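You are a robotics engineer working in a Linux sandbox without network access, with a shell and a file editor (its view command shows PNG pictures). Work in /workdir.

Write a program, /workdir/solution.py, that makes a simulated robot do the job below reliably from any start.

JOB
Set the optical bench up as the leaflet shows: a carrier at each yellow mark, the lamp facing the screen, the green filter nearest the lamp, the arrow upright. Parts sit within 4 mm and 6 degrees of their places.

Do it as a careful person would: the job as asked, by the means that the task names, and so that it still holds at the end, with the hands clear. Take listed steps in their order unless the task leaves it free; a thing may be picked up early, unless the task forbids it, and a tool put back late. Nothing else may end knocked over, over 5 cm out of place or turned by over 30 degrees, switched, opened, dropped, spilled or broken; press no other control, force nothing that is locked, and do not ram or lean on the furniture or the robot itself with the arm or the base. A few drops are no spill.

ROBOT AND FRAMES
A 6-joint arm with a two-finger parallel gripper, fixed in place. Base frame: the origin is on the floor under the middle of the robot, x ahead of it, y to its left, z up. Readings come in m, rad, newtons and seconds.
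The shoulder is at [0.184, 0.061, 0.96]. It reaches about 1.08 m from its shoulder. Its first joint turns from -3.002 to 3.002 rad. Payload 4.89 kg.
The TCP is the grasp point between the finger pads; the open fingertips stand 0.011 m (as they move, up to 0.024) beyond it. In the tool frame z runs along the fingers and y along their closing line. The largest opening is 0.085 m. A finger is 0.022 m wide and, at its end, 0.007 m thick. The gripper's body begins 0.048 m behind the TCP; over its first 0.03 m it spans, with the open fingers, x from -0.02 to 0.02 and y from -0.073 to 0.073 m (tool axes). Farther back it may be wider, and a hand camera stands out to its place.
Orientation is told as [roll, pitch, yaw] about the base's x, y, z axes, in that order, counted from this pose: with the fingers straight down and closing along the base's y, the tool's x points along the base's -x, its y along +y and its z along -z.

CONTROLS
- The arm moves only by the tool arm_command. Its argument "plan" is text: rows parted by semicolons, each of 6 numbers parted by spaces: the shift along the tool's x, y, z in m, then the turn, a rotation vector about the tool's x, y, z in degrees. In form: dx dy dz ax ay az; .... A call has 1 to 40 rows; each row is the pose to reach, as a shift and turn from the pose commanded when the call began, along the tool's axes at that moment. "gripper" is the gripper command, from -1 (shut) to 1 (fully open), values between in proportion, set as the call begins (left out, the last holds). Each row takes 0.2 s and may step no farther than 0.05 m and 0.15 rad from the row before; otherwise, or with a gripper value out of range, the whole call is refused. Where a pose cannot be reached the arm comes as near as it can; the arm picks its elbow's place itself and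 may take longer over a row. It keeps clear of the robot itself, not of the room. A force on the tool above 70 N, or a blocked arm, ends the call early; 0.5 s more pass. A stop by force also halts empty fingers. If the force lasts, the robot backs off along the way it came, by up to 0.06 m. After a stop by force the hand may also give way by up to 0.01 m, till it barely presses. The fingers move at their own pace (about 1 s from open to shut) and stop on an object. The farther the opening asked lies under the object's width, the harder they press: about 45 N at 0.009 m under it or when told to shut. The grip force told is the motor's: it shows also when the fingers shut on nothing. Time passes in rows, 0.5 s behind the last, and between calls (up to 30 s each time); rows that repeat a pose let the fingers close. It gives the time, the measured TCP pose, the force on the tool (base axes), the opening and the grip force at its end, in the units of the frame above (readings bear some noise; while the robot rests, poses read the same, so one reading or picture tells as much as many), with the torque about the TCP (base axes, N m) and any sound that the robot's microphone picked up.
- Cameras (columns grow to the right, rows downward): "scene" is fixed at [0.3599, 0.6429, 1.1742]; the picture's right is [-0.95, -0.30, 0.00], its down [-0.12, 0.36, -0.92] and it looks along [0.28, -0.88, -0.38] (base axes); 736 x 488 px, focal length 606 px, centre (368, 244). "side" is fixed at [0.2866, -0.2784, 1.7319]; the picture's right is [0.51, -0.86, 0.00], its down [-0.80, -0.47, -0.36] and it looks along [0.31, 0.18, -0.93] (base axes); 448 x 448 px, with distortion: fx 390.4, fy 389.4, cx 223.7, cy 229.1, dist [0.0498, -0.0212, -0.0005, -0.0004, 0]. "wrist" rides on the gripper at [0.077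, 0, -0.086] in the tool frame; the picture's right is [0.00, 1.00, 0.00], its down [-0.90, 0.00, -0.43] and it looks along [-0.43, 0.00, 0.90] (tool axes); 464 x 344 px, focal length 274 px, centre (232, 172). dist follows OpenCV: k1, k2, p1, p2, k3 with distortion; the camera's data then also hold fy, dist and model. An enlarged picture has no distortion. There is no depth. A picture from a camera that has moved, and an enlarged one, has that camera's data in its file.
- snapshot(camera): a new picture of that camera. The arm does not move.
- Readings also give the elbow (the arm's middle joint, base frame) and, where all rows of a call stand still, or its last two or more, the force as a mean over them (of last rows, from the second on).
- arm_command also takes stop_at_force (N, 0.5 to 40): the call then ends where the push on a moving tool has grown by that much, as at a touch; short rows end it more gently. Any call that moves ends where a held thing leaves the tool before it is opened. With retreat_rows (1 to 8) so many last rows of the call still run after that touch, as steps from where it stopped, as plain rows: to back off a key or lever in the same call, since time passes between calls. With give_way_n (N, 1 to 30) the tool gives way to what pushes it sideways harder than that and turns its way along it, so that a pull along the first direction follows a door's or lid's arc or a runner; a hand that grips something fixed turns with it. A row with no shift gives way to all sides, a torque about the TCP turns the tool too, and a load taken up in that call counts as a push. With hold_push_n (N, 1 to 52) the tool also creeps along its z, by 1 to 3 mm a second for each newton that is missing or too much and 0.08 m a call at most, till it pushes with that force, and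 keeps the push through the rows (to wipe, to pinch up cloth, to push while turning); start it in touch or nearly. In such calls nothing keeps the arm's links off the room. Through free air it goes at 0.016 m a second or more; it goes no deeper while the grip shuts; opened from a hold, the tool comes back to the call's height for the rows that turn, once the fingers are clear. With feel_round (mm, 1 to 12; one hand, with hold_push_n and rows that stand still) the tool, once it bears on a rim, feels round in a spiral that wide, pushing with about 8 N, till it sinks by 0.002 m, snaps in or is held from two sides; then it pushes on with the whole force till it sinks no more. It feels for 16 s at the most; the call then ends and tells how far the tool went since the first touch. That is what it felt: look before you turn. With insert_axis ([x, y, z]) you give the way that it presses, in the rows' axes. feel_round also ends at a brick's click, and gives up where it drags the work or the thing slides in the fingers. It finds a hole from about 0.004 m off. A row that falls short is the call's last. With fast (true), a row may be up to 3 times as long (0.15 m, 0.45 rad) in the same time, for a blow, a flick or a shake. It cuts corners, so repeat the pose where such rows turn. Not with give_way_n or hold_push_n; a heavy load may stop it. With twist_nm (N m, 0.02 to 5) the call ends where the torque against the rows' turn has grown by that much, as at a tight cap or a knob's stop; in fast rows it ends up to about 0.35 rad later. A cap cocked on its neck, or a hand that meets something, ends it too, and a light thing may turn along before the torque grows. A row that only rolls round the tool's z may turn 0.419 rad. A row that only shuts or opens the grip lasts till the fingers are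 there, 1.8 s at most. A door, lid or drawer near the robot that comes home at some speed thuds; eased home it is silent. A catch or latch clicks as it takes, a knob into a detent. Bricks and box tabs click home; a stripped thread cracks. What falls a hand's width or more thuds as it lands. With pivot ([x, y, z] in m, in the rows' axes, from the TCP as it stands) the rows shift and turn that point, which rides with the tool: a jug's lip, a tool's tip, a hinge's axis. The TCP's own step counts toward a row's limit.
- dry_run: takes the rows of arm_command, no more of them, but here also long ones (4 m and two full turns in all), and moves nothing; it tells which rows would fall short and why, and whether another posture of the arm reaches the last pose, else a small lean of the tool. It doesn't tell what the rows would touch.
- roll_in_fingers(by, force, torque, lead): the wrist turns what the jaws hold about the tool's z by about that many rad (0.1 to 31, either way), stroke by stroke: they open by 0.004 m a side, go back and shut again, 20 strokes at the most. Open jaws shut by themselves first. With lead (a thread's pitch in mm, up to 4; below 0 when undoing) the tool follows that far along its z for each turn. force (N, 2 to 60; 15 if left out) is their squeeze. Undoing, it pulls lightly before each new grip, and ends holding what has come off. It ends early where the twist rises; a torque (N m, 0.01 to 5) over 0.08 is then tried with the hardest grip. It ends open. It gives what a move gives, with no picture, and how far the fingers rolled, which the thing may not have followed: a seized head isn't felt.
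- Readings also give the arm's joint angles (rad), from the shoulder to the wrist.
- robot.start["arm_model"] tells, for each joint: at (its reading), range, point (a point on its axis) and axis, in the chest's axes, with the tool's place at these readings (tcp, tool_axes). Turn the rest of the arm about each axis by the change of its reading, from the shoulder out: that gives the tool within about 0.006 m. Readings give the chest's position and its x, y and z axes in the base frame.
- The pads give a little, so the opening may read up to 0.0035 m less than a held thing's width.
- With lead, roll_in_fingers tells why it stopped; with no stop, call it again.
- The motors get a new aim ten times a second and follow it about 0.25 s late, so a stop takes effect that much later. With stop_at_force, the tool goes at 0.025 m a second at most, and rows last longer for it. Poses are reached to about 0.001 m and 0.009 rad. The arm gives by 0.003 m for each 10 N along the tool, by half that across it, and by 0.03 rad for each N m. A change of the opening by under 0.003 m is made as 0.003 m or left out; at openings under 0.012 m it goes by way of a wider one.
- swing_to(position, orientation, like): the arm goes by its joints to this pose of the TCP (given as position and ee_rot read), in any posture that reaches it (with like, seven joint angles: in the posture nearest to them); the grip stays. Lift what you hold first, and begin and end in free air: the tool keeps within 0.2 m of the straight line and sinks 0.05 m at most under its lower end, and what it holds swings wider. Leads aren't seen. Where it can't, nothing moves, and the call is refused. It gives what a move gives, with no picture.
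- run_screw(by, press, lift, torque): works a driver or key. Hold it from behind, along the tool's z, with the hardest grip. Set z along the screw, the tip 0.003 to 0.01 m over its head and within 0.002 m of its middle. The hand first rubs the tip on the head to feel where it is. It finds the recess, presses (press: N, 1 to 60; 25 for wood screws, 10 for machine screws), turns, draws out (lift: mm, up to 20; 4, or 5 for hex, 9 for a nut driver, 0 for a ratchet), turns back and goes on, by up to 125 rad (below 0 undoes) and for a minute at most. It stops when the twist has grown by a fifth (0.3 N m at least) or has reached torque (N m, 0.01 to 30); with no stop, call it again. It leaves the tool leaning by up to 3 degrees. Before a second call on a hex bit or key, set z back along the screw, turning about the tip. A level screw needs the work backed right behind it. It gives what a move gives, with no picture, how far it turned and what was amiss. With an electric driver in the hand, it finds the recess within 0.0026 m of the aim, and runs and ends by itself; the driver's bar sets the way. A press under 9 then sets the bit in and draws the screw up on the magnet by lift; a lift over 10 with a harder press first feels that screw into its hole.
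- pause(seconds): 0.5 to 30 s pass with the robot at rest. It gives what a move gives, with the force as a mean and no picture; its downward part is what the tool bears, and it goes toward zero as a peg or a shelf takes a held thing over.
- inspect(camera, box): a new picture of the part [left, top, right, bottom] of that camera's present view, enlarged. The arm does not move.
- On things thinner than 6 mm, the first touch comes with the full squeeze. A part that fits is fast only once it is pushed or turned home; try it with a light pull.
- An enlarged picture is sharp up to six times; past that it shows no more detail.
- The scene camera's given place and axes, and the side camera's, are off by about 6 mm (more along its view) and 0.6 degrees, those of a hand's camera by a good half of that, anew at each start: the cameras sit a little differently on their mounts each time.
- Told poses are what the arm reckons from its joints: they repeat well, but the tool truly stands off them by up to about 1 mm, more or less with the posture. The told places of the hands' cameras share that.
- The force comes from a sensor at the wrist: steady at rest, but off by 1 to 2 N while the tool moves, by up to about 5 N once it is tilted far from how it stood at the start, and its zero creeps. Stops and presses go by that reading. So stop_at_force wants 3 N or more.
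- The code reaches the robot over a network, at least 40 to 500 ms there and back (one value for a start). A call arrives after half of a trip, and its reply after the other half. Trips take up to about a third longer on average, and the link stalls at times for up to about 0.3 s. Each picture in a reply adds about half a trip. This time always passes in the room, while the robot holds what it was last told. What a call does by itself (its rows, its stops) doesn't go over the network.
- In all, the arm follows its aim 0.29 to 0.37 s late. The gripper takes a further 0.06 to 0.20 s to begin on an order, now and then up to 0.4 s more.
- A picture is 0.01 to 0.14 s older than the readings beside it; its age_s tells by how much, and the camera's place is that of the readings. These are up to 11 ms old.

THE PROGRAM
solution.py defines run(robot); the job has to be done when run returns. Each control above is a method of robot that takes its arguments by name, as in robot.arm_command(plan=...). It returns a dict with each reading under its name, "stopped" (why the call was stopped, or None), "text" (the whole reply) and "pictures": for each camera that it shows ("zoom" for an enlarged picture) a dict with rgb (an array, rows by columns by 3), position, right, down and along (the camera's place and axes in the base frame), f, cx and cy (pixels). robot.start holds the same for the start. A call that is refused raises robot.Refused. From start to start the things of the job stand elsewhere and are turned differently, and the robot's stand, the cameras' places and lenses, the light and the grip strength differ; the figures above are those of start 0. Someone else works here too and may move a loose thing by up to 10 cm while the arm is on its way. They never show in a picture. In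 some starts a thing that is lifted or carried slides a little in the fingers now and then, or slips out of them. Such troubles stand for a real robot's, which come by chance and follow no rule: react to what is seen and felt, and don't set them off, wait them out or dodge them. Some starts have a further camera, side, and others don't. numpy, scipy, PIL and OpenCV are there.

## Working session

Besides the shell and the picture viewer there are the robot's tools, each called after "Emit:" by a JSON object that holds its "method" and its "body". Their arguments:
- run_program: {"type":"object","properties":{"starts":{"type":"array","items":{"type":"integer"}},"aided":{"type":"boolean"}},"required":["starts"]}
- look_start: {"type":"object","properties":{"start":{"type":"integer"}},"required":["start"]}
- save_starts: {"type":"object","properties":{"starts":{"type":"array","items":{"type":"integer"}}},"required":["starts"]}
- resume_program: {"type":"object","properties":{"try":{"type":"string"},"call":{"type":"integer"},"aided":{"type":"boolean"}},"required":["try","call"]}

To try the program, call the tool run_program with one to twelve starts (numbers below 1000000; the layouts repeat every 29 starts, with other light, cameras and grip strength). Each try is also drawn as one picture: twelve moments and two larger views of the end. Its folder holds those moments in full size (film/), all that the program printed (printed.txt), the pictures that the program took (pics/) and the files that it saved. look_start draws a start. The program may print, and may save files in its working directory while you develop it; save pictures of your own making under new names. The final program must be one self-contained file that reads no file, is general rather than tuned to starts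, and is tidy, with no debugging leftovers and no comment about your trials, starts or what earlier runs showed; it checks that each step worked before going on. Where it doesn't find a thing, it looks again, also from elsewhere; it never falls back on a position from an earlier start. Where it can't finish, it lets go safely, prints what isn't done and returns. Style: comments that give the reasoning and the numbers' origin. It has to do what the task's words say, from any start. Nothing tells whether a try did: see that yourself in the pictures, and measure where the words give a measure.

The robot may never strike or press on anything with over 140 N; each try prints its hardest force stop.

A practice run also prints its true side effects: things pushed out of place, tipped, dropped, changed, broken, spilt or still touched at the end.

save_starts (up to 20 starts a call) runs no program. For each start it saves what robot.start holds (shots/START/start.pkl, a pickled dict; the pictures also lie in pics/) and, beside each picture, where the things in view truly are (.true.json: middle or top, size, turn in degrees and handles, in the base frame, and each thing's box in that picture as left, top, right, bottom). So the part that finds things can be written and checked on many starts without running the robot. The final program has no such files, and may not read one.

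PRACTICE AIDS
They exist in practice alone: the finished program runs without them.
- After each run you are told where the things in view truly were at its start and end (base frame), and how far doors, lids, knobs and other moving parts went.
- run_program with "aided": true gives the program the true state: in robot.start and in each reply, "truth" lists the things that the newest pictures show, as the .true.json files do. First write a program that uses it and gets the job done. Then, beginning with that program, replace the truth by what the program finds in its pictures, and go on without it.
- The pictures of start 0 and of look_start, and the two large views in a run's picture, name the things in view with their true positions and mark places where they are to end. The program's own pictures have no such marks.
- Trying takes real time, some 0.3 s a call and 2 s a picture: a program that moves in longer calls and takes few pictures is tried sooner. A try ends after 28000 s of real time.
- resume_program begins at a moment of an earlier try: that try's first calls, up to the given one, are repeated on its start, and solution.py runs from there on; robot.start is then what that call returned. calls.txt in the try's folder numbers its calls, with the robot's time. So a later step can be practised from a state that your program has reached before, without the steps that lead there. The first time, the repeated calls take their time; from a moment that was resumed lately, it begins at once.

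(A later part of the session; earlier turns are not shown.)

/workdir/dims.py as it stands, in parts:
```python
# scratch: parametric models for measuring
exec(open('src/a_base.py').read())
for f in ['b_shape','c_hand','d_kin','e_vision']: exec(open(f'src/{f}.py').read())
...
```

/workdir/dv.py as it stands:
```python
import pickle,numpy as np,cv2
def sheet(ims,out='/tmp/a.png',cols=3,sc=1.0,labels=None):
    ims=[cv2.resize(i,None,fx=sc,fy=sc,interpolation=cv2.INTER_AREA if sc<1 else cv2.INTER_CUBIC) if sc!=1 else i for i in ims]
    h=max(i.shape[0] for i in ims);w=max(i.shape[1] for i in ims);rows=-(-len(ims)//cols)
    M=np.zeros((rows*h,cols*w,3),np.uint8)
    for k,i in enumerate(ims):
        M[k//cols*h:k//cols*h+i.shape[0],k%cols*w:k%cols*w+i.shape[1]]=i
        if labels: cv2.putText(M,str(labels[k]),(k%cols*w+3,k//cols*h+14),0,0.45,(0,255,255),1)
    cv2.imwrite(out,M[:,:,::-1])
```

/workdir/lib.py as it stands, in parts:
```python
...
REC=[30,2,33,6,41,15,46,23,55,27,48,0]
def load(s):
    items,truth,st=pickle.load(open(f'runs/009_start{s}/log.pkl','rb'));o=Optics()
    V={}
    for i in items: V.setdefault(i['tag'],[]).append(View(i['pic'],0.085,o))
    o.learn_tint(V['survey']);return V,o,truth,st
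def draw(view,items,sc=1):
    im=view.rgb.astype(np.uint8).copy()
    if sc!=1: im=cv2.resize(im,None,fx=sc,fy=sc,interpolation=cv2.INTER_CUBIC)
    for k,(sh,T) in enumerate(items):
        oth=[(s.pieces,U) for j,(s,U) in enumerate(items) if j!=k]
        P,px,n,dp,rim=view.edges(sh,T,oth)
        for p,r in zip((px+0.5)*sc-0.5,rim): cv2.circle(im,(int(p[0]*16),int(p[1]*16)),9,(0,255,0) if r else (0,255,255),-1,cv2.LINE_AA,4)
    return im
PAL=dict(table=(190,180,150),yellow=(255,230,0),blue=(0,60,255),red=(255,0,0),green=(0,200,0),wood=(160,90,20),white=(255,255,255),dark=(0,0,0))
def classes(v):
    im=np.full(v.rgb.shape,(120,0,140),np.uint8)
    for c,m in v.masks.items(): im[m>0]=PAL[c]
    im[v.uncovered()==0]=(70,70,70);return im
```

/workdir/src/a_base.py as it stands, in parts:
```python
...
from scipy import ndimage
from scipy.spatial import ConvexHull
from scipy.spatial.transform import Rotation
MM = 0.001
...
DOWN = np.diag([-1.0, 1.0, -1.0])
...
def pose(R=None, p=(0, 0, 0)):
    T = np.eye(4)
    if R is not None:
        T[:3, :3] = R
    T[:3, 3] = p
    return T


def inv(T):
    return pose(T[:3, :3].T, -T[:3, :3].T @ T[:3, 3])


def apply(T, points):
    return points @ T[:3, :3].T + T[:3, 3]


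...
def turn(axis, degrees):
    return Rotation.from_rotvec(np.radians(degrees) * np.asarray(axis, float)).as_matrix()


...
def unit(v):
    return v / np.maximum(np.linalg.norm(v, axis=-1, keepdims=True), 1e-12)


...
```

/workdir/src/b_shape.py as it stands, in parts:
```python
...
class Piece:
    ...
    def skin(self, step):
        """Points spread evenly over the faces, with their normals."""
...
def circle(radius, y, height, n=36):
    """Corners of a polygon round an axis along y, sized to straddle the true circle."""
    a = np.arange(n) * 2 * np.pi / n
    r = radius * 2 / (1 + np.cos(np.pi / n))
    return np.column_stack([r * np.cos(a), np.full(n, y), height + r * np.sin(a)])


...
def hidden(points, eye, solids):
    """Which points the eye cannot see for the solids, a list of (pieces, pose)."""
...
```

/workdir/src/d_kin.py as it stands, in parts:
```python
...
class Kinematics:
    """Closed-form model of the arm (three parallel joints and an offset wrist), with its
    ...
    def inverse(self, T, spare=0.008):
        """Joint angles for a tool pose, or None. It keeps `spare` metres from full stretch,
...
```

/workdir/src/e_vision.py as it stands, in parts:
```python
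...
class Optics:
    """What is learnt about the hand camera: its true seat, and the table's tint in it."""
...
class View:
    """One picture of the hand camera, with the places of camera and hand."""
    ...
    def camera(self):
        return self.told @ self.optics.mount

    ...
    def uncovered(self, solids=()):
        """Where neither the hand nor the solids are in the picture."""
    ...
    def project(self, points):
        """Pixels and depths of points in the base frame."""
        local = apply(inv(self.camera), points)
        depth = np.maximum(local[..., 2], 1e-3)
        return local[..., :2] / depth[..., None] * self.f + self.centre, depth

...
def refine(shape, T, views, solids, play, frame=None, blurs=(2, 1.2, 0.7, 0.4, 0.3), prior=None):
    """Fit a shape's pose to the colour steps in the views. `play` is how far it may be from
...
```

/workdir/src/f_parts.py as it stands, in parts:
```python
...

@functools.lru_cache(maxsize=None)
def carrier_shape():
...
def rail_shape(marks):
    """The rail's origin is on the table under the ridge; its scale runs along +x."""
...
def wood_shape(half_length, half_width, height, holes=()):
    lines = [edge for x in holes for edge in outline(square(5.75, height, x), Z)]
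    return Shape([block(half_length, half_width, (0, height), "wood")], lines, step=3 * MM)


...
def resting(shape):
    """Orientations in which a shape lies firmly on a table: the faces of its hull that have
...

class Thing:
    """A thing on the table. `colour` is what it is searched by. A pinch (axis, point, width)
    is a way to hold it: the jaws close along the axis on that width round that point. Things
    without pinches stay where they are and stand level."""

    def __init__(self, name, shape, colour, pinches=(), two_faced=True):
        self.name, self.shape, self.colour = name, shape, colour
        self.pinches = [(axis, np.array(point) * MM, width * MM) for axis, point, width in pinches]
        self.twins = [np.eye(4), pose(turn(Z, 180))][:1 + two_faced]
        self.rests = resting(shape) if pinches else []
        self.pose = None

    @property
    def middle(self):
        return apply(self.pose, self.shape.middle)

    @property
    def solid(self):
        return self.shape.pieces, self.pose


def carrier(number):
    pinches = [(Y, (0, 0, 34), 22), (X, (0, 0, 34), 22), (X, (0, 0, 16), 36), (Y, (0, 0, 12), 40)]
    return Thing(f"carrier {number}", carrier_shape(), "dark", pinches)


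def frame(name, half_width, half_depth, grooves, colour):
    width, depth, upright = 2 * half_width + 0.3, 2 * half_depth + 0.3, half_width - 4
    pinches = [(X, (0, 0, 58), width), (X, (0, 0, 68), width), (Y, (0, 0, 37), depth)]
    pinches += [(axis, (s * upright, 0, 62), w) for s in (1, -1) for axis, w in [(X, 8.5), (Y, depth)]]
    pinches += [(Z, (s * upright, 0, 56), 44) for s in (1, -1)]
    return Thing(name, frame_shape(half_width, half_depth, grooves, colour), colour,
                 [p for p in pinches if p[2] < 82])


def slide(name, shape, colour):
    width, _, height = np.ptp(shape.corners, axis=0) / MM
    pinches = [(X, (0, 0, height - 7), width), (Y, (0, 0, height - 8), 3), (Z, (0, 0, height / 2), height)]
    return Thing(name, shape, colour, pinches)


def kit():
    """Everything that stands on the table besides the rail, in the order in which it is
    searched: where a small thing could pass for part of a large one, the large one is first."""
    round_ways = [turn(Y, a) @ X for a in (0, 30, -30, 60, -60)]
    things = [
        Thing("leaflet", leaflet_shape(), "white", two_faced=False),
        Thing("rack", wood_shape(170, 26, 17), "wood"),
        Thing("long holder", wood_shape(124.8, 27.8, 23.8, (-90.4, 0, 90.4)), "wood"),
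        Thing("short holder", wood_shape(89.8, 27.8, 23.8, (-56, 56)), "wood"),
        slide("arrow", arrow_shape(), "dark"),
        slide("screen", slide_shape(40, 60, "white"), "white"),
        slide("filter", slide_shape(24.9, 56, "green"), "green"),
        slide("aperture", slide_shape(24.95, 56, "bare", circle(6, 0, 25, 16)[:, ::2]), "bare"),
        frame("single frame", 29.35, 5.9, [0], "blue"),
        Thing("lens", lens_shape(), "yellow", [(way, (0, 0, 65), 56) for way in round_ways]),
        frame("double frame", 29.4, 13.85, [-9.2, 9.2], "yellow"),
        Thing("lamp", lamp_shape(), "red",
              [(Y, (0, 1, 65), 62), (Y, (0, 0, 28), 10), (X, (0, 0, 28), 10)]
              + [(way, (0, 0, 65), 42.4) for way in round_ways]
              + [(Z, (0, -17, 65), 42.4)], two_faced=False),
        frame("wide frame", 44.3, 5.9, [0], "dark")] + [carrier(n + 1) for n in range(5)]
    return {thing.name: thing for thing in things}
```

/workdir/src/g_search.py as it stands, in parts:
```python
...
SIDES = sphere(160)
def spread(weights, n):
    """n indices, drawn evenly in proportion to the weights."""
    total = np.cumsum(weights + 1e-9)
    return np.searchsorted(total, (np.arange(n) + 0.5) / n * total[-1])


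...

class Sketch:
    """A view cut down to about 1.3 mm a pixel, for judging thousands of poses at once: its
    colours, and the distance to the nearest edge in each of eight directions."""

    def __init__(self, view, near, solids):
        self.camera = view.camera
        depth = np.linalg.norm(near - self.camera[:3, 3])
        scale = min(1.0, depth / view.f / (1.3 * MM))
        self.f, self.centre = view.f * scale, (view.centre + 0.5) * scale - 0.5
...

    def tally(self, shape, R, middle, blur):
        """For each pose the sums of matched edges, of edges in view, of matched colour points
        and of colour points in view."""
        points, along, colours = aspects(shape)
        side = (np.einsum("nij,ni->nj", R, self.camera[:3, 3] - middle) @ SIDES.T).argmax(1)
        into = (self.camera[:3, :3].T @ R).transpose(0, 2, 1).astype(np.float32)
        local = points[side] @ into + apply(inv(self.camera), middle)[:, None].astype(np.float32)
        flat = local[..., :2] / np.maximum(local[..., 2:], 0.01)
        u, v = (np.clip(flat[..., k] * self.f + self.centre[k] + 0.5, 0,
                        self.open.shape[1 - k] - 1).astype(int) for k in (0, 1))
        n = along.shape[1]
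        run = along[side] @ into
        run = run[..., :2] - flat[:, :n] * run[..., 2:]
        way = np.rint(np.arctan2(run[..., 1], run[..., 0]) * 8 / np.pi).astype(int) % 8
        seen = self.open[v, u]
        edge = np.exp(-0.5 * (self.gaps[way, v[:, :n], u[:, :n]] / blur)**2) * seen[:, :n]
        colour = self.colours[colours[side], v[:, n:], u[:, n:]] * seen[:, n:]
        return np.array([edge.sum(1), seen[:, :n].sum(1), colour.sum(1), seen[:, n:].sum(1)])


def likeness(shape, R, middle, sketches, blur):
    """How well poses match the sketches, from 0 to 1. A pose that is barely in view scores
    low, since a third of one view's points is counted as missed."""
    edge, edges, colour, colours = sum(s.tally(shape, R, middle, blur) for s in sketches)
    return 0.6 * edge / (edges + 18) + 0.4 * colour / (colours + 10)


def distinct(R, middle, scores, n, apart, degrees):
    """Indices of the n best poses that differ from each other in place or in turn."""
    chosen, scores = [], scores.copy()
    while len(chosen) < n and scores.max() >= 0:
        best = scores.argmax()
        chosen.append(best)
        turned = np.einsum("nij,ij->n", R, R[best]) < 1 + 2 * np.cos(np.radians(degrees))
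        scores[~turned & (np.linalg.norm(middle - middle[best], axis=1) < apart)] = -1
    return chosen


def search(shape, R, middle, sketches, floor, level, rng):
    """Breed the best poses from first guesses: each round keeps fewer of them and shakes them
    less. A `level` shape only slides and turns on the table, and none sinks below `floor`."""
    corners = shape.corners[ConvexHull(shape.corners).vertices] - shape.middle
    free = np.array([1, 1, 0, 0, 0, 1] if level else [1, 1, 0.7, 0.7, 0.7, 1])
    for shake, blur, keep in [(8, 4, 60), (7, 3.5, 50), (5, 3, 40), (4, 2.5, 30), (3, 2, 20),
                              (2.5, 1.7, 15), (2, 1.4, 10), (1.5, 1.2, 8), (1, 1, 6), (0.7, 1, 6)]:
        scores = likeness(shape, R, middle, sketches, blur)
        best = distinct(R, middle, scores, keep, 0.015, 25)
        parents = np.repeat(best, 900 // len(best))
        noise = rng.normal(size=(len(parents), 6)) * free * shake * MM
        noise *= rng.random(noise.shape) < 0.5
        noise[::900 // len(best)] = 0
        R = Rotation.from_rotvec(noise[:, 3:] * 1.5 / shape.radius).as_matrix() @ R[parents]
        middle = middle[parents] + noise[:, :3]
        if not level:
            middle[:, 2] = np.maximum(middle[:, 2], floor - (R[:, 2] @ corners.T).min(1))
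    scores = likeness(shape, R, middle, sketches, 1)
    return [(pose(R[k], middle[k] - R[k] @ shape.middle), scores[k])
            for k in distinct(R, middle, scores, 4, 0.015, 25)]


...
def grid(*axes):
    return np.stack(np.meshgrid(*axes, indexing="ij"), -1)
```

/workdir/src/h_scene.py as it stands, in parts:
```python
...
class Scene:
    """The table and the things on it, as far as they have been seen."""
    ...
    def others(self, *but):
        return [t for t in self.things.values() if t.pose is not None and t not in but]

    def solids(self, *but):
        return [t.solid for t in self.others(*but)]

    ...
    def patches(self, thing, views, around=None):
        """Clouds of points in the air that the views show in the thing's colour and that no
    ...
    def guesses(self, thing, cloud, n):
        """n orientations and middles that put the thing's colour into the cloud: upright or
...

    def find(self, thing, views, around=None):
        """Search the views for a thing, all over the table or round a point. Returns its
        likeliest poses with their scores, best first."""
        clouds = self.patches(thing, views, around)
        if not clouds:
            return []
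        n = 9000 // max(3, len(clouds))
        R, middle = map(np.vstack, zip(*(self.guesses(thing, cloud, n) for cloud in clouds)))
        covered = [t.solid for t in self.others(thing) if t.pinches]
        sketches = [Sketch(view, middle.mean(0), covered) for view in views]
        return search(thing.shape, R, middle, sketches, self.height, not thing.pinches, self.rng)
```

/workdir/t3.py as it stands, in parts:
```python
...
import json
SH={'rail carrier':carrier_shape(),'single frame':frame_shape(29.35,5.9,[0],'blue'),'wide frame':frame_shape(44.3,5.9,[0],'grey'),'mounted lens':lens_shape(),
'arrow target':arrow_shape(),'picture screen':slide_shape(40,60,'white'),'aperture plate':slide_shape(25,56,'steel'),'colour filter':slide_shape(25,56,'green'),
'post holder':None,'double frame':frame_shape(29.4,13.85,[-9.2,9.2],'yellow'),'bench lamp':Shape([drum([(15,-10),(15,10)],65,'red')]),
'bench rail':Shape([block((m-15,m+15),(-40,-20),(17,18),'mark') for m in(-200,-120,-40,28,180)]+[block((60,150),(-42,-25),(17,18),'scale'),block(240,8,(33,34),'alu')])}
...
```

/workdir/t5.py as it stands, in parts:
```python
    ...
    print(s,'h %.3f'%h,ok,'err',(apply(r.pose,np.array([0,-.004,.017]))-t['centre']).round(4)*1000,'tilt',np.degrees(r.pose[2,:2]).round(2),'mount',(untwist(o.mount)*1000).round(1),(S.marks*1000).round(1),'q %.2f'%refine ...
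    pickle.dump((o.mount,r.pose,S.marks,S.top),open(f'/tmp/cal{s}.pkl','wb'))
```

```bash
cd /workdir; cat > t6.py <<'E'
from lib import *
NAME={'arrow':'arrow target','screen':'picture screen','filter':'colour filter','aperture':'aperture plate','lens':'mounted lens','lamp':'bench lamp','short holder':'post holder','long holder':'post holder','rack':'plate holder','leaflet':'bench leaflet'}
def tname(n): return 'rail carrier' if n.startswith('carrier') else NAME.get(n,n)
def cmp(t,T,truth):
    c=apply(T,t.shape.middle);L=[x for x in truth if x['name']==tname(t.name)]
    if not L: return 'no truth',0
    x=min(L,key=lambda x:np.linalg.norm(c-x['centre']));e=(c-x['centre'])*1000
    tilt=np.degrees(np.arccos(T[2,2]));yaw=np.degrees(np.arctan2(T[1,0],T[0,0]))
    dy=(yaw-x['yaw']+90)%180-90
    bad=(np.linalg.norm(e)>4 or abs(tilt-x['tilt'])>6 or (abs(dy)>6 and x['tilt']<20)) and not(t.name=='long holder' and np.linalg.norm(e)>150)
    return 'e %5.1f %5.1f %5.1f tilt %4.0f/%d dyaw %4.0f'%(*e,tilt,x['tilt'],dy),bad
if __name__=='__main__':
  for s in map(int,sys.argv[1:]) if sys.argv[1:] else REC:
    V,o,truth,st=load(s);S=Scene()
    o.mount,T,S.marks,S.top=pickle.load(open(f'/tmp/cal{s}.pkl','rb'));S.height=T[2,3]
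    S.things['rail']=Thing('rail',rail_shape(S.marks/MM),'white');S['rail'].pose=T
    for t in list(S.things.values())[:-1]:
        t0=time.time();res=S.find(t,V['survey'])
        if not res: print(s,t.name,'none');continue
        T,sc=res[0];T2,q=refine(t.shape,T,V['survey'],S.solids(t),(3,3,3,4,4,4) if t.pinches else (3,3,.3,.05,.05,2),blurs=(2,1.5,1));t.pose=T2
        msg,bad=cmp(t,T2,truth)
        if bad or len(sys.argv)==2: print(s,'%-13s'%t.name,np.round([r[1] for r in res],2),'q %.2f'%q,msg,'%.1fs'%(time.time()-t0),'BAD' if bad else '')
    pickle.dump({n:t.pose for n,t in S.things.items()},open(f'/tmp/pos{s}.pkl','wb'))
    sheet([draw(V['survey'][k],[(t.shape,t.pose) for t in S.others()],1.5) for k in(2,3,4,5)],f'/tmp/o{s}.png',cols=2)
E
python3 t6.py 0; cp /tmp/o0.png /tmp/a.png
```

```text
0 leaflet       [0.69 0.65 0.57 0.52] q 0.60 no truth 2.3s 
0 rack          [0.64 0.63 0.57 0.57] q 0.62 no truth 1.9s 
0 long holder   [0.75 0.73 0.66 0.65] q 0.63 e 280.7  12.8   0.6 tilt    0/0 dyaw   -1 1.5s 
0 short holder  [0.73 0.73 0.7  0.7 ] q 0.66 e   1.4   0.4   0.5 tilt    0/0 dyaw    0 1.4s 
0 arrow         [0.71 0.7  0.69 0.68] q 0.50 e -321.2 294.1  -0.3 tilt   82/2 dyaw  -61 1.6s BAD
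0 screen        [0.73 0.71 0.7  0.7 ] q 0.55 e -182.7 185.7  40.9 tilt   89/2 dyaw  -86 1.6s BAD
0 filter        [0.71 0.69 0.68 0.66] q 0.68 e   2.7  -0.3   4.4 tilt    8/2 dyaw   -0 1.1s BAD
0 aperture      [0.64 0.63 0.62 0.62] q 0.40 e -339.8 419.4   0.7 tilt   25/2 dyaw   -1 1.5s BAD
0 single frame  [0.72 0.72 0.71 0.7 ] q 0.58 e 273.9 -688.6  -1.8 tilt   99/0 dyaw  -82 1.5s BAD
0 lens          [0.65 0.63 0.62 0.62] q 0.51 e 242.3 330.6 -29.9 tilt   74/0 dyaw  -55 1.8s BAD
0 double frame  [0.63 0.54 0.54 0.51] q 0.57 e   0.5   0.0   0.8 tilt   90/90 dyaw    1 1.8s 
0 lamp          [0.63 0.61 0.61 0.52] q 0.46 e   0.8  -0.2   4.2 tilt   86/74 dyaw  -29 1.6s BAD
0 wide frame    [0.59 0.55 0.55 0.54] q 0.30 e 543.3 284.6  58.5 tilt   90/0 dyaw  -57 1.8s BAD
0 carrier 1     [0.7  0.69 0.64 0.64] q 0.55 e   1.7   0.1  -0.6 tilt    1/0 dyaw   -0 1.7s 
0 carrier 2     [0.66 0.66 0.65 0.64] q 0.51 e   0.6   0.0   0.6 tilt    2/0 dyaw   -0 1.5s 
0 carrier 3     [0.65 0.64 0.62 0.57] q 0.52 e   1.5  -0.1  -0.1 tilt    2/0 dyaw   -0 1.6s 
0 carrier 4     [0.66 0.65 0.63 0.6 ] q 0.50 e   1.1   0.4   0.5 tilt    3/0 dyaw   -0 1.5s 
0 carrier 5     [0.65 0.65 0.54 0.54] q 0.53 e   1.8  -0.7  -1.3 tilt    3/0 dyaw    0 1.6s 
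```

View /tmp/a.png

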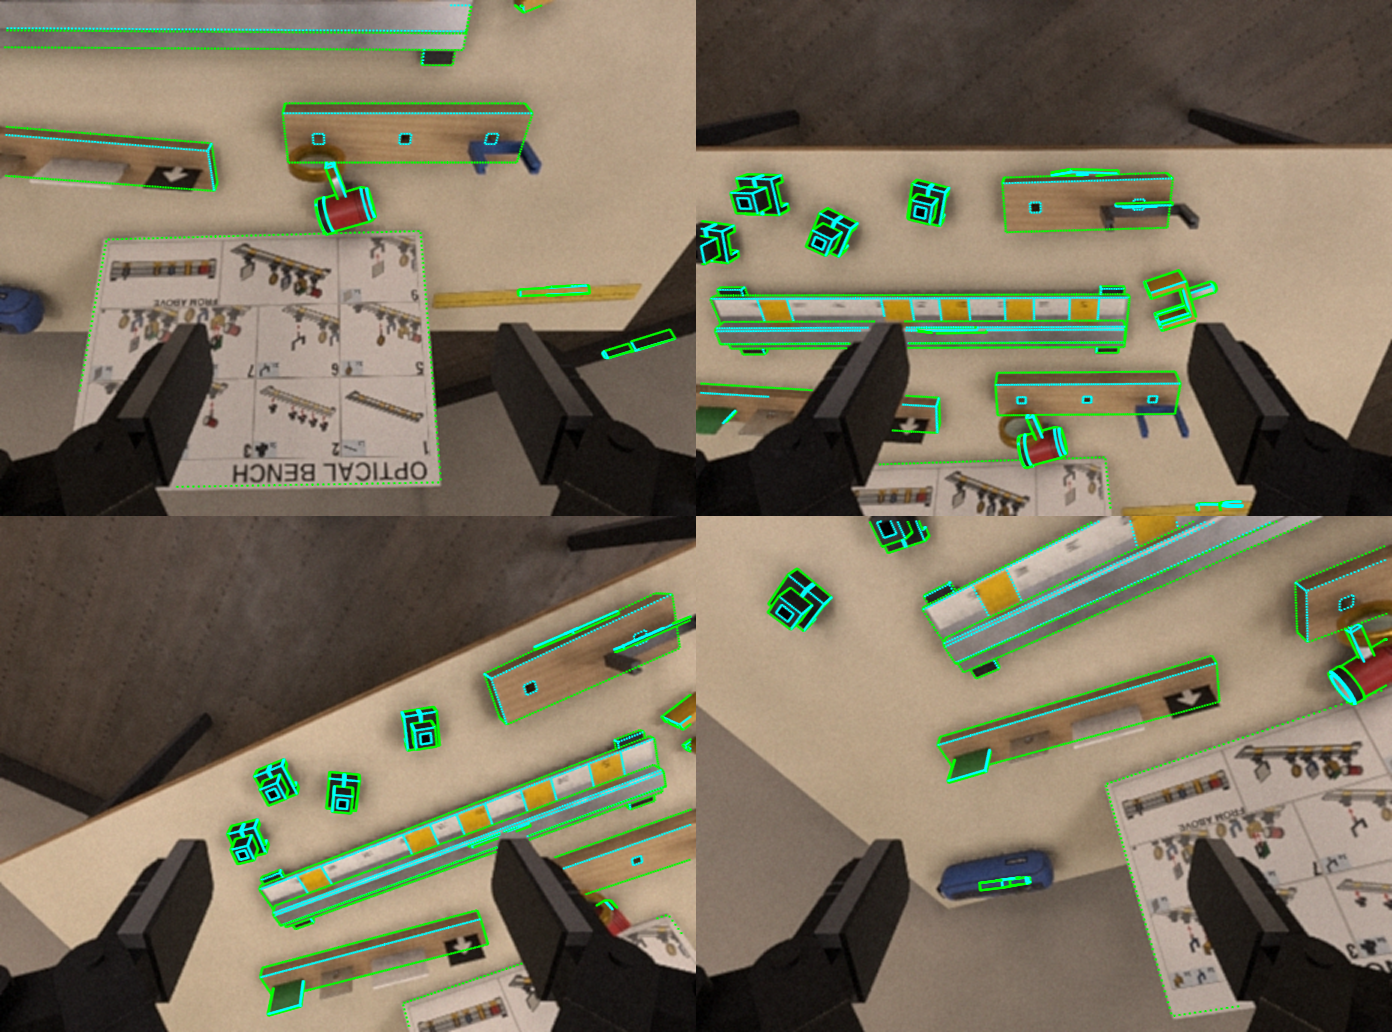

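```bash
cd /workdir; python3 - <<'E'
s=open('src/g_search.py').read()
a=s.index("@functools.lru_cache");b=s.index("class Sketch")
s=s[:a]+'''EDGES, FACES, HALO = 48, 32, 20          # how many points of each sort stand for a shape


@functools.lru_cache(maxsize=None)
def aspects(shape):
    """What shows of a shape from each of the SIDES: points of its edges, of its coloured faces
    and of a halo just outside those; the edges' directions; the other points' colours; and
    the coloured area, against its mean over all sides."""
    painted = np.flatnonzero(shape.colours != "")
    numbers = np.array([list(COLOURS).index(c) for c in shape.colours[painted]])
    nearest = KDTree(shape.skin).query(shape.points)[1]
    coloured = np.isin(nearest, painted)
    rows = []
    for side in SIDES:
        def shown(points, weight):
            k = weight > 0
            weight[k] *= ~hidden(points[k], shape.middle + 2 * side, [(shape.pieces, np.eye(4))])
            return weight

        front1, front2 = shape.n1 @ side > 0, shape.n2 @ side > 0
        outward = np.cross(shape.along, side)
        length = np.linalg.norm(outward, axis=1)
        outward = unit(outward * np.sum(outward * (shape.n1 + shape.n2), 1, keepdims=True))
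        weight = np.where(front1 != front2, 1, 0.3 * (front1 & ~shape.round)) * length
        edges = spread(shown(shape.points + 0.4 * MM * side, weight), EDGES)
        area = shown(shape.skin[painted] + 0.4 * MM * side,
                     np.maximum(shape.normals[painted] @ side, 0))
        faces = spread(area, FACES)
        beside = shape.points + 4 * MM * outward
        halo = spread(shown(beside - side, length * (front1 != front2) * coloured), HALO)
        tint = numbers[np.searchsorted(painted, nearest[halo]) % len(painted)]
        points = np.vstack([shape.points[edges], shape.skin[painted[faces]], beside[halo]])
        rows.append((np.float32(points - shape.middle), np.float32(shape.along[edges]),
                     np.r_[numbers[faces], tint], area.sum()))
    points, along, colours, area = map(np.array, zip(*rows))
    return points, along, colours, area / area.mean()


'''+s[b:]
a=s.index("    def tally");b=s.index("def distinct")
s=s[:a]+'''    def tally(self, shape, R, middle, blur):
        """For each pose: the share of its edges that match and that are in view, and the
        area that has the right colour (less the halo's) and that is in view."""
        points, along, colours, area = aspects(shape)
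        side = (np.einsum("nij,ni->nj", R, self.camera[:3, 3] - middle) @ SIDES.T).argmax(1)
        into = np.float32(self.camera[:3, :3].T @ R).transpose(0, 2, 1)
        local = points[side] @ into + np.float32(apply(inv(self.camera), middle))[:, None]
        flat = local[..., :2] / np.maximum(local[..., 2:], 0.01)
        u, v = (np.clip(flat[..., k] * self.f + self.centre[k] + 0.5, 0,
                        self.open.shape[1 - k] - 1).astype(int) for k in (0, 1))
        run = along[side] @ into
        run = run[..., :2] - flat[:, :EDGES] * run[..., 2:]
        way = np.rint(np.arctan2(run[..., 1], run[..., 0]) * 8 / np.pi).astype(int) % 8
        seen = self.open[v, u]
        gaps = self.gaps[way, v[:, :EDGES], u[:, :EDGES]]
        edge = np.exp(-0.5 * (gaps / blur)**2) * seen[:, :EDGES]
        colour = self.colours[colours[side], v[:, EDGES:], u[:, EDGES:]] * seen[:, EDGES:]
        colour = colour[:, :FACES].mean(1) - 0.7 * colour[:, FACES:].mean(1)
        return np.array([edge.mean(1), seen[:, :EDGES].mean(1), area[side] * colour,
                         area[side] * seen[:, EDGES:EDGES + FACES].mean(1)])


def likeness(shape, R, middle, sketches, blur):
    """How well poses match the sketches, from 0 to about 1. A part of one more view is
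    counted as missed, so a pose that is barely in view, or only edge-on, scores low."""
    edge, edges, colour, area = sum(s.tally(shape, R, middle, blur) for s in sketches)
    return np.maximum(colour / (area + 0.7), 0.01) * (0.3 + edge / (edges + 0.3))


'''+s[b:]
open('src/g_search.py','w').write(s)
s=open('src/a_base.py').read()
s=s.replace("import ConvexHull","import ConvexHull, KDTree")
open('src/a_base.py','w').write(s)
s=open('src/h_scene.py').read()
a=s.index("    def find(self, thing")
s=s[:a]+'''    def seats(self, thing):
        """The poses in which a part could stand in a hole or slot of another thing."""
        return [holder.pose @ pose(turn(Z, yaw), np.array(seat) * MM)
                for holder in self.others(thing) for seat in holder.seats.get(thing.foot, ())
                for yaw in ((0, 90, 180, 270)[:4 // len(thing.twins)] if thing.foot == "post" else (0,))]

    def find(self, thing, views, around=None):
        """Search the views for a thing, all over the table or round a point. Returns its
        likeliest pose and a score for it; true finds score about 0.3 to 0.7."""
        shape, solids = thing.shape, self.solids(thing)
        clouds = self.patches(thing, views, around)
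        seats = [T for T in self.seats(thing) if self.is_vacant(thing, T)
                 and (around is None or np.linalg.norm(apply(T, shape.middle) - around) < 0.075)]
        if not clouds and not seats:
            return None, 0
        near = clouds[0].mean(0) if clouds else seats[0][:3, 3]
        covered = [t.solid for t in self.others(thing) if t.pinches]
        sketches = [Sketch(view, near, covered) for view in views]

        def rate(poses, blur):
            return likeness(shape, np.array([T[:3, :3] for T in poses]),
                            np.array([apply(T, shape.middle) for T in poses]), sketches, blur)

        poses = [seats[k] for k in np.argsort(-rate(seats, 2))[:3]] if seats else []
        seated = len(poses)
        if clouds:
            n = 9000 // max(3, len(clouds))
            R, middle = map(np.vstack, zip(*(self.guesses(thing, c, n) for c in clouds)))
            poses += search(shape, R, middle, sketches, self.height, not thing.pinches, self.rng)
        fits = [refine(shape, T, views, solids, SEATED if k < seated else thing.play,
                       blurs=(2, 1.3, 0.8, 0.5)) for k, T in enumerate(poses)]
        scores = np.sqrt(rate([T for T, _ in fits], 1)) * [quality for _, quality in fits]
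        scores[:seated] *= 1.2          # a seat hides some colour, and is the likelier place
        self.debug=scores
        return fits[scores.argmax()][0], scores.max()

    def is_vacant(self, thing, T):
        return all(np.linalg.norm(t.middle - apply(T, thing.shape.middle)) > 0.014
                   for t in self.others(thing) if t.pinches)
'''
open('src/h_scene.py','w').write(s)
s=open('src/g_search.py').read()
s=s.replace('''    return [(pose(R[k], middle[k] - R[k] @ shape.middle), scores[k])
            for k in distinct(R, middle, scores, 4, 0.015, 25)]''','''    return [pose(R[k], middle[k] - R[k] @ shape.middle)
            for k in distinct(R, middle, scores, 4, 0.015, 25)]''')
open('src/g_search.py','w').write(s)
s=open('src/f_parts.py').read()
a=s.index("class Thing:");b=s.index("    @property")
s=s[:a]+'''# How far a fit may stray from its first guess: 3 x mm, then 3 x degrees.
FREE, SEATED, LEVEL = (4, 4, 4, 6, 6, 6), (2, 2, 0.7, 2, 2, 3), (3, 3, 0.3, 0.05, 0.05, 2)


class Thing:
    """A thing on the table. `colour` is what it is searched by. A pinch (axis, point, width)
    is a way to hold it: the jaws close along the axis on that width round that point; things
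    without pinches stay where they are. `foot` names what it stands on, and `seats` lists for
    each kind of foot where this thing takes one."""

    def __init__(self, name, shape, colour, pinches=(), foot=None, seats=None, two_faced=True):
        self.name, self.shape, self.colour = name, shape, colour
        self.pinches = [(axis, np.array(point) * MM, width * MM) for axis, point, width in pinches]
        self.foot, self.seats = foot, seats or {}
        self.twins = [np.eye(4), pose(turn(Z, 180))][:1 + two_faced]
        self.rests = resting(shape) if pinches else []
        self.play = FREE if pinches else LEVEL
        self.pose = None

'''+s[b:]
s=s.replace('carrier_shape(), "dark", pinches)','carrier_shape(), "dark", pinches, "channel",\n                 {"post": [(0, 0, 22)]})')
s=s.replace("[p for p in pinches if p[2] < 82])",'[p for p in pinches if p[2] < 82], "post", {"plate": [(0, y, 40) for y in grooves]})')
s=s.replace("return Thing(name, shape, colour, pinches)",'return Thing(name, shape, colour, pinches, "plate")')
s=s.replace('''        Thing("rack", wood_shape(170, 26, 17), "wood"),
        Thing("long holder", wood_shape(124.8, 27.8, 23.8, (-90.4, 0, 90.4)), "wood"),
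        Thing("short holder", wood_shape(89.8, 27.8, 23.8, (-56, 56)), "wood"),
''','''        # The rack looks the same from both ends, but its slots do not: both ways are listed.
        Thing("rack", wood_shape(170, 26, 17), "wood",
              seats={"plate": [(x, 0, 3) for x in (-135, -55, -40, 40, 55, 135)]}),
        holder("long holder", 124.8, (-90.4, 0, 90.4)),
        holder("short holder", 89.8, (-56, 56)),
''')
s=s.replace('''def kit():''','''def holder(name, half_length, holes):
    return Thing(name, wood_shape(half_length, 27.8, 23.8, holes), "wood",
                 seats={"post": [(x, 0, 5) for x in holes]})


def kit():''')
s=s.replace("for way in round_ways]),\n        frame",'for way in round_ways], "post"),\n        frame').replace('(0, -17, 65), 42.4)], two_faced','(0, -17, 65), 42.4)], "post", two_faced')
open('src/f_parts.py','w').write(s)
s=open('t6.py').read()
s=s.replace("""res=S.find(t,V['survey'])
        if not res: print(s,t.name,'none');continue
        T,sc=res[0];T2,q=refine(t.shape,T,V['survey'],S.solids(t),(3,3,3,4,4,4) if t.pinches else (3,3,.3,.05,.05,2),blurs=(2,1.5,1));t.pose=T2""","""T2,q=S.find(t,V['survey'])
        if T2 is None: print(s,t.name,'none');continue
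        t.pose=T2""").replace("np.round([r[1] for r in res],2)","S.debug.round(2)")
open('t6.py','w').write(s)
E
python3 t6.py 0
```

```text
0 leaflet       [0.45 0.2  0.18 0.16] q 0.45 no truth 3.1s 
0 rack          [0.37 0.17 0.18 0.27] q 0.37 no truth 1.8s 
0 long holder   [0.45 0.45 0.3  0.31] q 0.45 e 280.7  12.8   0.6 tilt    0/0 dyaw   -1 2.0s 
0 short holder  [0.46 0.37 0.37 0.43] q 0.46 e   1.4   0.4   0.5 tilt    0/0 dyaw    0 1.8s 
0 arrow         [0.41 0.03 0.06 0.25 0.05 0.2  0.2 ] q 0.41 e   0.8   0.4   0.6 tilt    0/2 dyaw    0 2.0s 
0 screen        [0.27 0.11 0.03 0.24 0.29 0.23 0.24] q 0.29 e -165.5  46.7  -3.9 tilt  106/2 dyaw    4 2.8s BAD
0 filter        [0.6  0.04 0.03 0.47 0.46 0.44 0.45] q 0.60 e   2.1  -0.0   0.7 tilt    1/2 dyaw    0 2.2s 
0 aperture      [0.27 0.06 0.03 0.16 0.22 0.16 0.17] q 0.27 e   1.3  -0.1   0.5 tilt    0/2 dyaw    0 2.8s 
0 single frame  [0.41 0.   0.02 0.36 0.36 0.15 0.3 ] q 0.41 e   1.2   0.8   0.1 tilt    0/0 dyaw   -0 3.1s 
0 lens          [0.38 0.01 0.01 0.19 0.19 0.28 0.21] q 0.38 e   1.8   1.1   1.1 tilt    1/0 dyaw    1 3.2s 
0 double frame  [0.01 0.01 0.   0.21 0.2  0.2  0.16] q 0.21 e -11.1  -2.4  17.1 tilt   86/90 dyaw   -3 3.5s BAD
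0 lamp          [0.02 0.01 0.01 0.45 0.31 0.27 0.16] q 0.45 e   0.9  -0.3   3.4 tilt   84/74 dyaw  -19 3.1s BAD
0 wide frame    [0.44 0.   0.01 0.39 0.36 0.38 0.28] q 0.44 e   1.2   1.0   0.1 tilt    0/0 dyaw    1 2.5s 
0 carrier 1     [0.19 0.12 0.11 0.11] q 0.19 e  -4.3   8.5   2.7 tilt  117/0 dyaw   -2 2.1s BAD
0 carrier 2     [0.22 0.14 0.21 0.11] q 0.22 e  -2.1  -3.3  -4.4 tilt  111/0 dyaw    7 1.9s BAD
0 carrier 3     [0.29 0.19 0.15 0.12] q 0.29 e   1.5  -0.1  -0.1 tilt    1/0 dyaw   -1 1.8s 
0 carrier 4     [0.15 0.12 0.14 0.13] q 0.15 e  -0.7  -1.4   0.5 tilt    5/0 dyaw  -89 1.9s BAD
0 carrier 5     [0.19 0.16 0.04 0.13] q 0.19 e  -2.3   5.1  -3.6 tilt  111/0 dyaw    3 1.8s BAD
```

```bash
cd /workdir; cat > t7.py <<'E'
from lib import *
V,o,truth,st=load(0);S=Scene()
o.mount,T,S.marks,S.top=pickle.load(open(f'/tmp/cal0.pkl','rb'));S.height=T[2,3]
W=pickle.load(open('W1.pkl','rb'))[0];P=pickle.load(open('/tmp/pos0.pkl','rb'))
ims=[]
for n,k in [('double frame','double'),('carrier 1','carrier'),('lamp','lamp')]:
    t=S[n];T=W[k][1] if isinstance(W[k],(tuple,list)) else W[k]
    sk=[Sketch(v,T[:3,3],[]) for v in V['survey']]
    for U in [T,P[n]]:
        R=U[None,:3,:3];m=apply(U,t.shape.middle)[None]
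        print(n,sum(s.tally(t.shape,R,m,1) for s in sk).ravel(),likeness(t.shape,R,m,sk,1),likeness(t.shape,R,m,sk,4))
    v=V['survey'][3];pts=aspects(t.shape)[0];side=((T[:3,:3].T@(v.camera[:3,3]-T[:3,3]))@SIDES.T).argmax()
    px=v.project(apply(T,pts[side]+t.shape.middle))[0];c=px.mean(0).astype(int)
    for base in (v.rgb.astype(np.uint8),classes(v)):
        im=cv2.resize(base[c[1]-35:c[1]+35,c[0]-35:c[0]+35],None,fx=6,fy=6,interpolation=cv2.INTER_NEAREST)
        for j,p in enumerate((px-c+35.5)*6): cv2.circle(im,tuple(p.astype(int)),3,(0,255,0) if j<EDGES else (255,0,0) if j<EDGES+FACES else (0,0,255),-1)
        ims.append(im)
sheet(ims[::2]+ims[1::2],cols=3)
E
python3 t7.py
```

```text
double frame [1.659  2.6458 2.0101 2.8793] [0.4848] [0.6458]
double frame [1.0039 2.125  1.4797 2.44  ] [0.3365] [0.5095]Traceback (most recent call last):
  File "/workdir/t7.py", line 14, in <module>
    for base in (v.rgb.astype(np.uint8),classes(v)):
                                        ~~~~~~~^^^
  File "/workdir/lib.py", line 22, in classes
    for c,m in v.masks.items(): im[m>0]=PAL[c]
                                        ~~~^^^
KeyError: 'bare'
```

View /tmp/a.png

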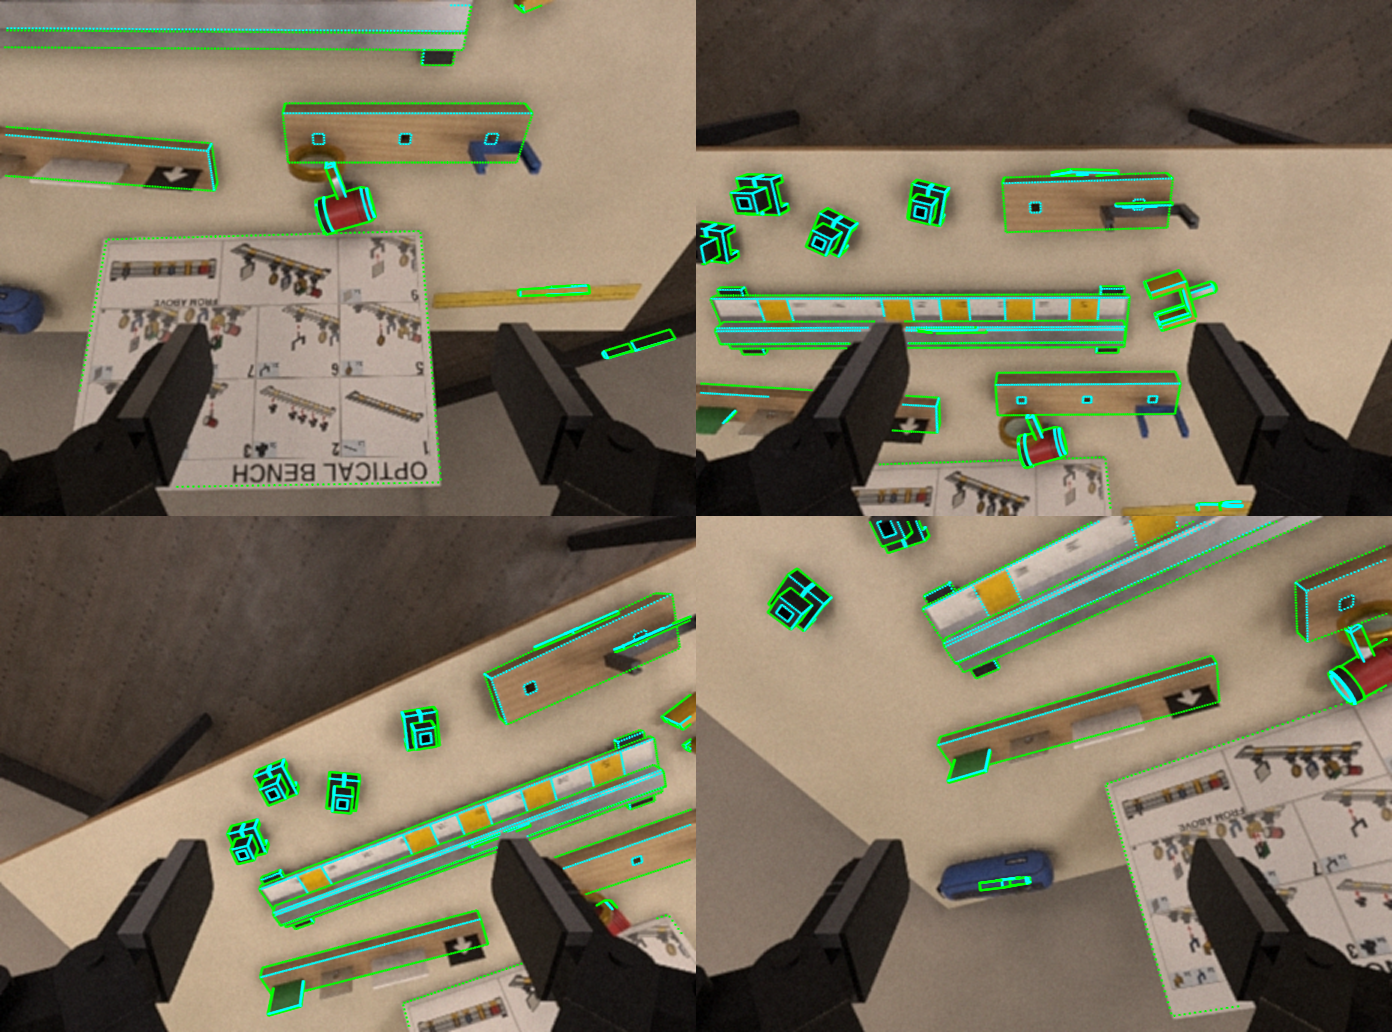

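```bash
cd /workdir; sed -i 's/PAL=dict(/PAL=dict(bare=(0,255,255),/' lib.py; cat > t8.py <<'E'
from lib import *
from t6 import tname
for s in [0,33,46,27]:
    V,o,truth,st=load(s);S=Scene()
    o.mount,T,S.marks,S.top=pickle.load(open(f'/tmp/cal{s}.pkl','rb'));S.height=T[2,3]
    S.things['rail']=Thing('rail',rail_shape(S.marks/MM),'white');S['rail'].pose=T
    for n in ['double frame','lamp','carrier 1','single frame']:
        t=S[n];t0=time.time();cl=S.patches(t,V['survey']);out=[]
        for c in cl:
            x=min(truth,key=lambda x:np.linalg.norm(c.mean(0)-x['centre']));e=(c.mean(0)-x['centre'])*1000
            out.append('%d%s'%(len(c),(' %s%s'%(x['name'][-8:],e.round().astype(int))) if np.linalg.norm(e)<45 else ''))
        print(s,n,len(t.rests),'%.1f'%(time.time()-t0),out)
for t in S.things.values(): print(t.name,[r[2].round(2).tolist() for r in t.rests])
E
python3 t8.py
```

```text
0 double frame 8 0.9 ['1451', '437 le frame[ -9 -21  22]', '239 ted lens[ 2  5 20]', '171', '169', '154', '130', '67', '56', '53']
0 lamp 8 0.5 ['735 nch lamp[ 4  9 26]', '9']
0 carrier 1 6 0.6 ['3758', '1011', '943', '482  carrier[-13  14  19]', '458 de frame[-2 -4  7]', '420  carrier[-7  8 13]', '387  carrier[-8 -1 18]', '278', '228', '184 w target[-2  0 14]']
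0 single frame 8 0.5 ['4431', '219 le frame[ 1 -4  7]']
33 double frame 8 0.7 ['1537', '867 le frame[-2  7 18]', '221 ted lens[ 1  3 15]', '166', '165', '151', '136', '62', '58', '24']
33 lamp 8 0.4 ['855 nch lamp[-1 15 25]', '6', '5']
33 carrier 1 6 0.4 ['15118', '5329', '601 de frame[-6  0  9]', '586  carrier[-16  16  28]', '508  carrier[-15  17  20]', '482  carrier[-15   7  21]', '448  carrier[-9  9 20]', '401  carrier[-11   7  13]', '231', '186 w target[-2  1 14]']
33 single frame 8 0.4 ['812', '276 le frame[-7 -3 13]']
46 double frame 8 0.5 ['225', '186', '174 ted lens[ 2 -6 18]', '173', '144', '117', '54', '50', '22', '11']
46 lamp 8 0.3 ['13']
46 carrier 1 6 0.3 ['980  carrier[ -1 -30  22]', '451 de frame[ -4 -11  13]', '446  carrier[-10   2  20]', '416  carrier[-7  7 11]', '396  carrier[-7 10 13]', '168 w target[ 2 -2  9]', '58', '31', '30', '26']
46 single frame 8 0.3 ['1695']
27 double frame 8 0.5 ['2020', '497', '427 le frame[ 0 -7 23]', '307 ted lens[ 0  0 17]', '183', '155', '79', '59', '57', '25 nch rail[ -8 -36 -14]']
27 lamp 8 0.3 ['818 nch lamp[11 13 17]', '11', '11']
27 carrier 1 6 0.3 ['3705', '1219', '612', '551  carrier[-11  13  26]', '537  carrier[-15   7  22]', '519  carrier[-11  16  21]', '473  carrier[-13  -2  24]', '453  carrier[-11   9  18]', '398 de frame[-5 -5 11]', '315 w target[-3 -1 18]']
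27 single frame 8 0.3 ['5249', '299 le frame[1 3 7]']
leaflet []
rack []
long holder []
short holder []
arrow [[0.0, 1.0, 0.0], [-0.0, -1.0, 0.0]]
screen [[0.0, 1.0, 0.0], [-0.0, -1.0, 0.0]]
filter [[0.0, 1.0, 0.0], [-0.0, -1.0, 0.0]]
aperture [[0.0, 1.0, 0.0], [-0.0, -1.0, 0.0]]
single frame [[1.0, 0.0, 0.0], [0.79, 0.0, 0.61], [0.0, 1.0, 0.0], [0.0, 0.0, 1.0], [-0.0, 0.0, -1.0], [-0.0, -1.0, 0.0], [-0.79, 0.0, 0.61], [-1.0, 0.0, 0.0]]
lens [[0.93, 0.0, 0.38], [0.09, 0.0, -1.0], [0.0, 1.0, 0.0], [0.0, 0.0, 1.0], [-0.0, -1.0, 0.0], [-0.93, 0.0, 0.38]]
double frame [[1.0, 0.0, 0.0], [0.79, 0.0, 0.61], [0.0, 1.0, 0.0], [0.0, 0.0, 1.0], [-0.0, 0.0, -1.0], [-0.0, -1.0, 0.0], [-0.79, 0.0, 0.61], [-1.0, 0.0, 0.0]]
lamp [[0.97, 0.03, 0.26], [0.25, -0.81, 0.54], [0.13, 0.87, 0.48], [0.09, 0.03, -1.0], [0.0, 1.0, 0.0], [-0.0, -1.0, 0.0], [-0.25, -0.81, 0.54], [-0.96, 0.03, 0.27]]
wide frame [[1.0, 0.0, 0.0], [0.64, 0.0, 0.77], [0.0, 1.0, 0.0], [0.0, 0.0, 1.0], [-0.0, 0.0, -1.0], [-0.0, -1.0, 0.0], [-0.64, 0.0, 0.77], [-1.0, 0.0, 0.0]]
carrier 1 [[0.96, 0.0, -0.28], [0.0, 0.93, -0.35], [0.0, 0.0, 1.0], [-0.0, 0.0, -1.0], [-0.0, -0.93, -0.35], [-0.96, 0.0, -0.28]]
carrier 2 [[0.96, 0.0, -0.28], [0.0, 0.93, -0.35], [0.0, 0.0, 1.0], [-0.0, 0.0, -1.0], [-0.0, -0.93, -0.35], [-0.96, 0.0, -0.28]]
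carrier 3 [[0.96, 0.0, -0.28], [0.0, 0.93, -0.35], [0.0, 0.0, 1.0], [-0.0, 0.0, -1.0], [-0.0, -0.93, -0.35], [-0.96, 0.0, -0.28]]
carrier 4 [[0.96, 0.0, -0.28], [0.0, 0.93, -0.35], [0.0, 0.0, 1.0], [-0.0, 0.0, -1.0], [-0.0, -0.93, -0.35], [-0.96, 0.0, -0.28]]
carrier 5 [[0.96, 0.0, -0.28], [0.0, 0.93, -0.35], [0.0, 0.0, 1.0], [-0.0, 0.0, -1.0], [-0.0, -0.93, -0.35], [-0.96, 0.0, -0.28]]
rail []
```

```bash
cd /workdir; cat > t9.py <<'E'
from lib import *
V,o,truth,st=load(0);K=Kinematics(st);o=Optics()
def mkview(T):
    C=T@CAMERA
    return View(dict(rgb=np.zeros((344,464,3),np.uint8),right=C[:3,0],down=C[:3,1],along=C[:3,2],position=C[:3,3],f=274.4,cx=232,cy=172),0.085,o)
def P(az,r,tilt,z,yaw=0): return pose(turn(Z,az+yaw)@turn(Y,-tilt)@DOWN,turn(Z,az)@[r,0,z]+[0.06,0,0])
G=grid(np.arange(0.40,1.0,0.02),np.arange(-0.68,0.40,0.02),[0.78])[:,:,0];pts=G.reshape(-1,3)
ok=np.hypot(pts[:,0]-0.06,pts[:,1])<1.06
def cover(poses):
    D=[]
    for T in poses:
        if K.inverse(T) is None: print('unreach',T[:3,3])
        v=mkview(T);u,w=np.clip(v.project(pts)[0]+.5,0,v.size-1).astype(int).T
        seen=cv2.erode(v.uncovered(),np.ones((31,31)))[w,u]>0
        d=v.camera[:3,3]-pts;seen&=np.linalg.norm(d,axis=1)<0.75
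        D.append(unit(d)*seen[:,None])
    D=np.array(D);n=(np.abs(D).sum(2)>0).sum(0);dots=np.einsum('apk,bpk->abp',D,D);dots[dots==0]=1
    ang=np.degrees(np.arccos(np.clip(dots.min((0,1)),-1,1)))
    print(len(poses),'count pct',np.percentile(n[ok],[0,2,10,50]),'angle',np.percentile(ang[ok],[0,2,10,50]).round())
    return n.reshape(G.shape[:2]),ang.reshape(G.shape[:2])
cover([P(az,r,t,1.10) for az in(25,0,-25,-50) for r,t in((0.4,0),(0.64,18))])
for z in(1.10,1.16):
  for rs in [((0.38,10),(0.66,10)),((0.36,15),(0.68,0)),((0.36,20),(0.68,5)),((0.4,20),(0.70,5)),((0.36,20),(0.72,-5))]:
    print(z,rs,end=' ');n,a=cover([P(az,r,t,z) for az in(28,13,-2,-17,-32,-47) for r,t in rs])
for z in(1.10,1.16):
  for rs in [((0.36,12),(0.55,10),(0.74,0)),((0.36,20),(0.55,-10),(0.74,0))]:
    print(z,rs,end=' ');n,a=cover([P(az,r,t,z) for az in(25,6,-12,-30,-48) for r,t in rs])
E
python3 t9.py 2>&1 | grep -v unreach | cut -c1-150
```

```text
8 count pct [0. 1. 2. 3.] angle [ 0.  0. 14. 25.]
1.1 ((0.38, 10), (0.66, 10)) 12 count pct [1. 1. 2. 4.] angle [ 0.  0. 14. 31.]
1.1 ((0.36, 15), (0.68, 0)) 12 count pct [1. 1. 2. 4.] angle [ 0.  0.  8. 34.]
1.1 ((0.36, 20), (0.68, 5)) 12 count pct [0. 1. 2. 4.] angle [ 0.  0.  8. 33.]
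1.1 ((0.4, 20), (0.7, 5)) 12 count pct [0. 0. 2. 4.] angle [ 0.  0.  9. 34.]
1.1 ((0.36, 20), (0.72, -5)) 12 count pct [0. 1. 2. 4.] angle [ 0.  0.  7. 38.]
1.16 ((0.38, 10), (0.66, 10)) 12 count pct [1. 2. 3. 4.] angle [ 0.  7. 15. 30.]
1.16 ((0.36, 15), (0.68, 0)) 12 count pct [0. 1. 2. 5.] angle [ 0.  0. 13. 34.]
1.16 ((0.36, 20), (0.68, 5)) 12 count pct [0. 0. 2. 4.] angle [ 0.  0. 13. 32.]
1.16 ((0.4, 20), (0.7, 5)) 12 count pct [0. 0. 2. 4.] angle [ 0.  0.  8. 32.]
1.16 ((0.36, 20), (0.72, -5)) 12 count pct [0. 0. 2. 5.] angle [ 0.  0.  7. 38.]
1.1 ((0.36, 12), (0.55, 10), (0.74, 0)) 15 count pct [1. 2. 3. 5.] angle [ 0. 11. 20. 39.]
1.1 ((0.36, 20), (0.55, -10), (0.74, 0)) 15 count pct [0. 0. 2. 5.] angle [ 0.  0. 19. 43.]
1.16 ((0.36, 12), (0.55, 10), (0.74, 0)) 15 count pct [0. 2. 3. 5.] angle [ 0. 10. 20. 38.]
1.16 ((0.36, 20), (0.55, -10), (0.74, 0)) 15 count pct [0. 1. 3. 6.] angle [ 0.  0. 22. 41.]
```

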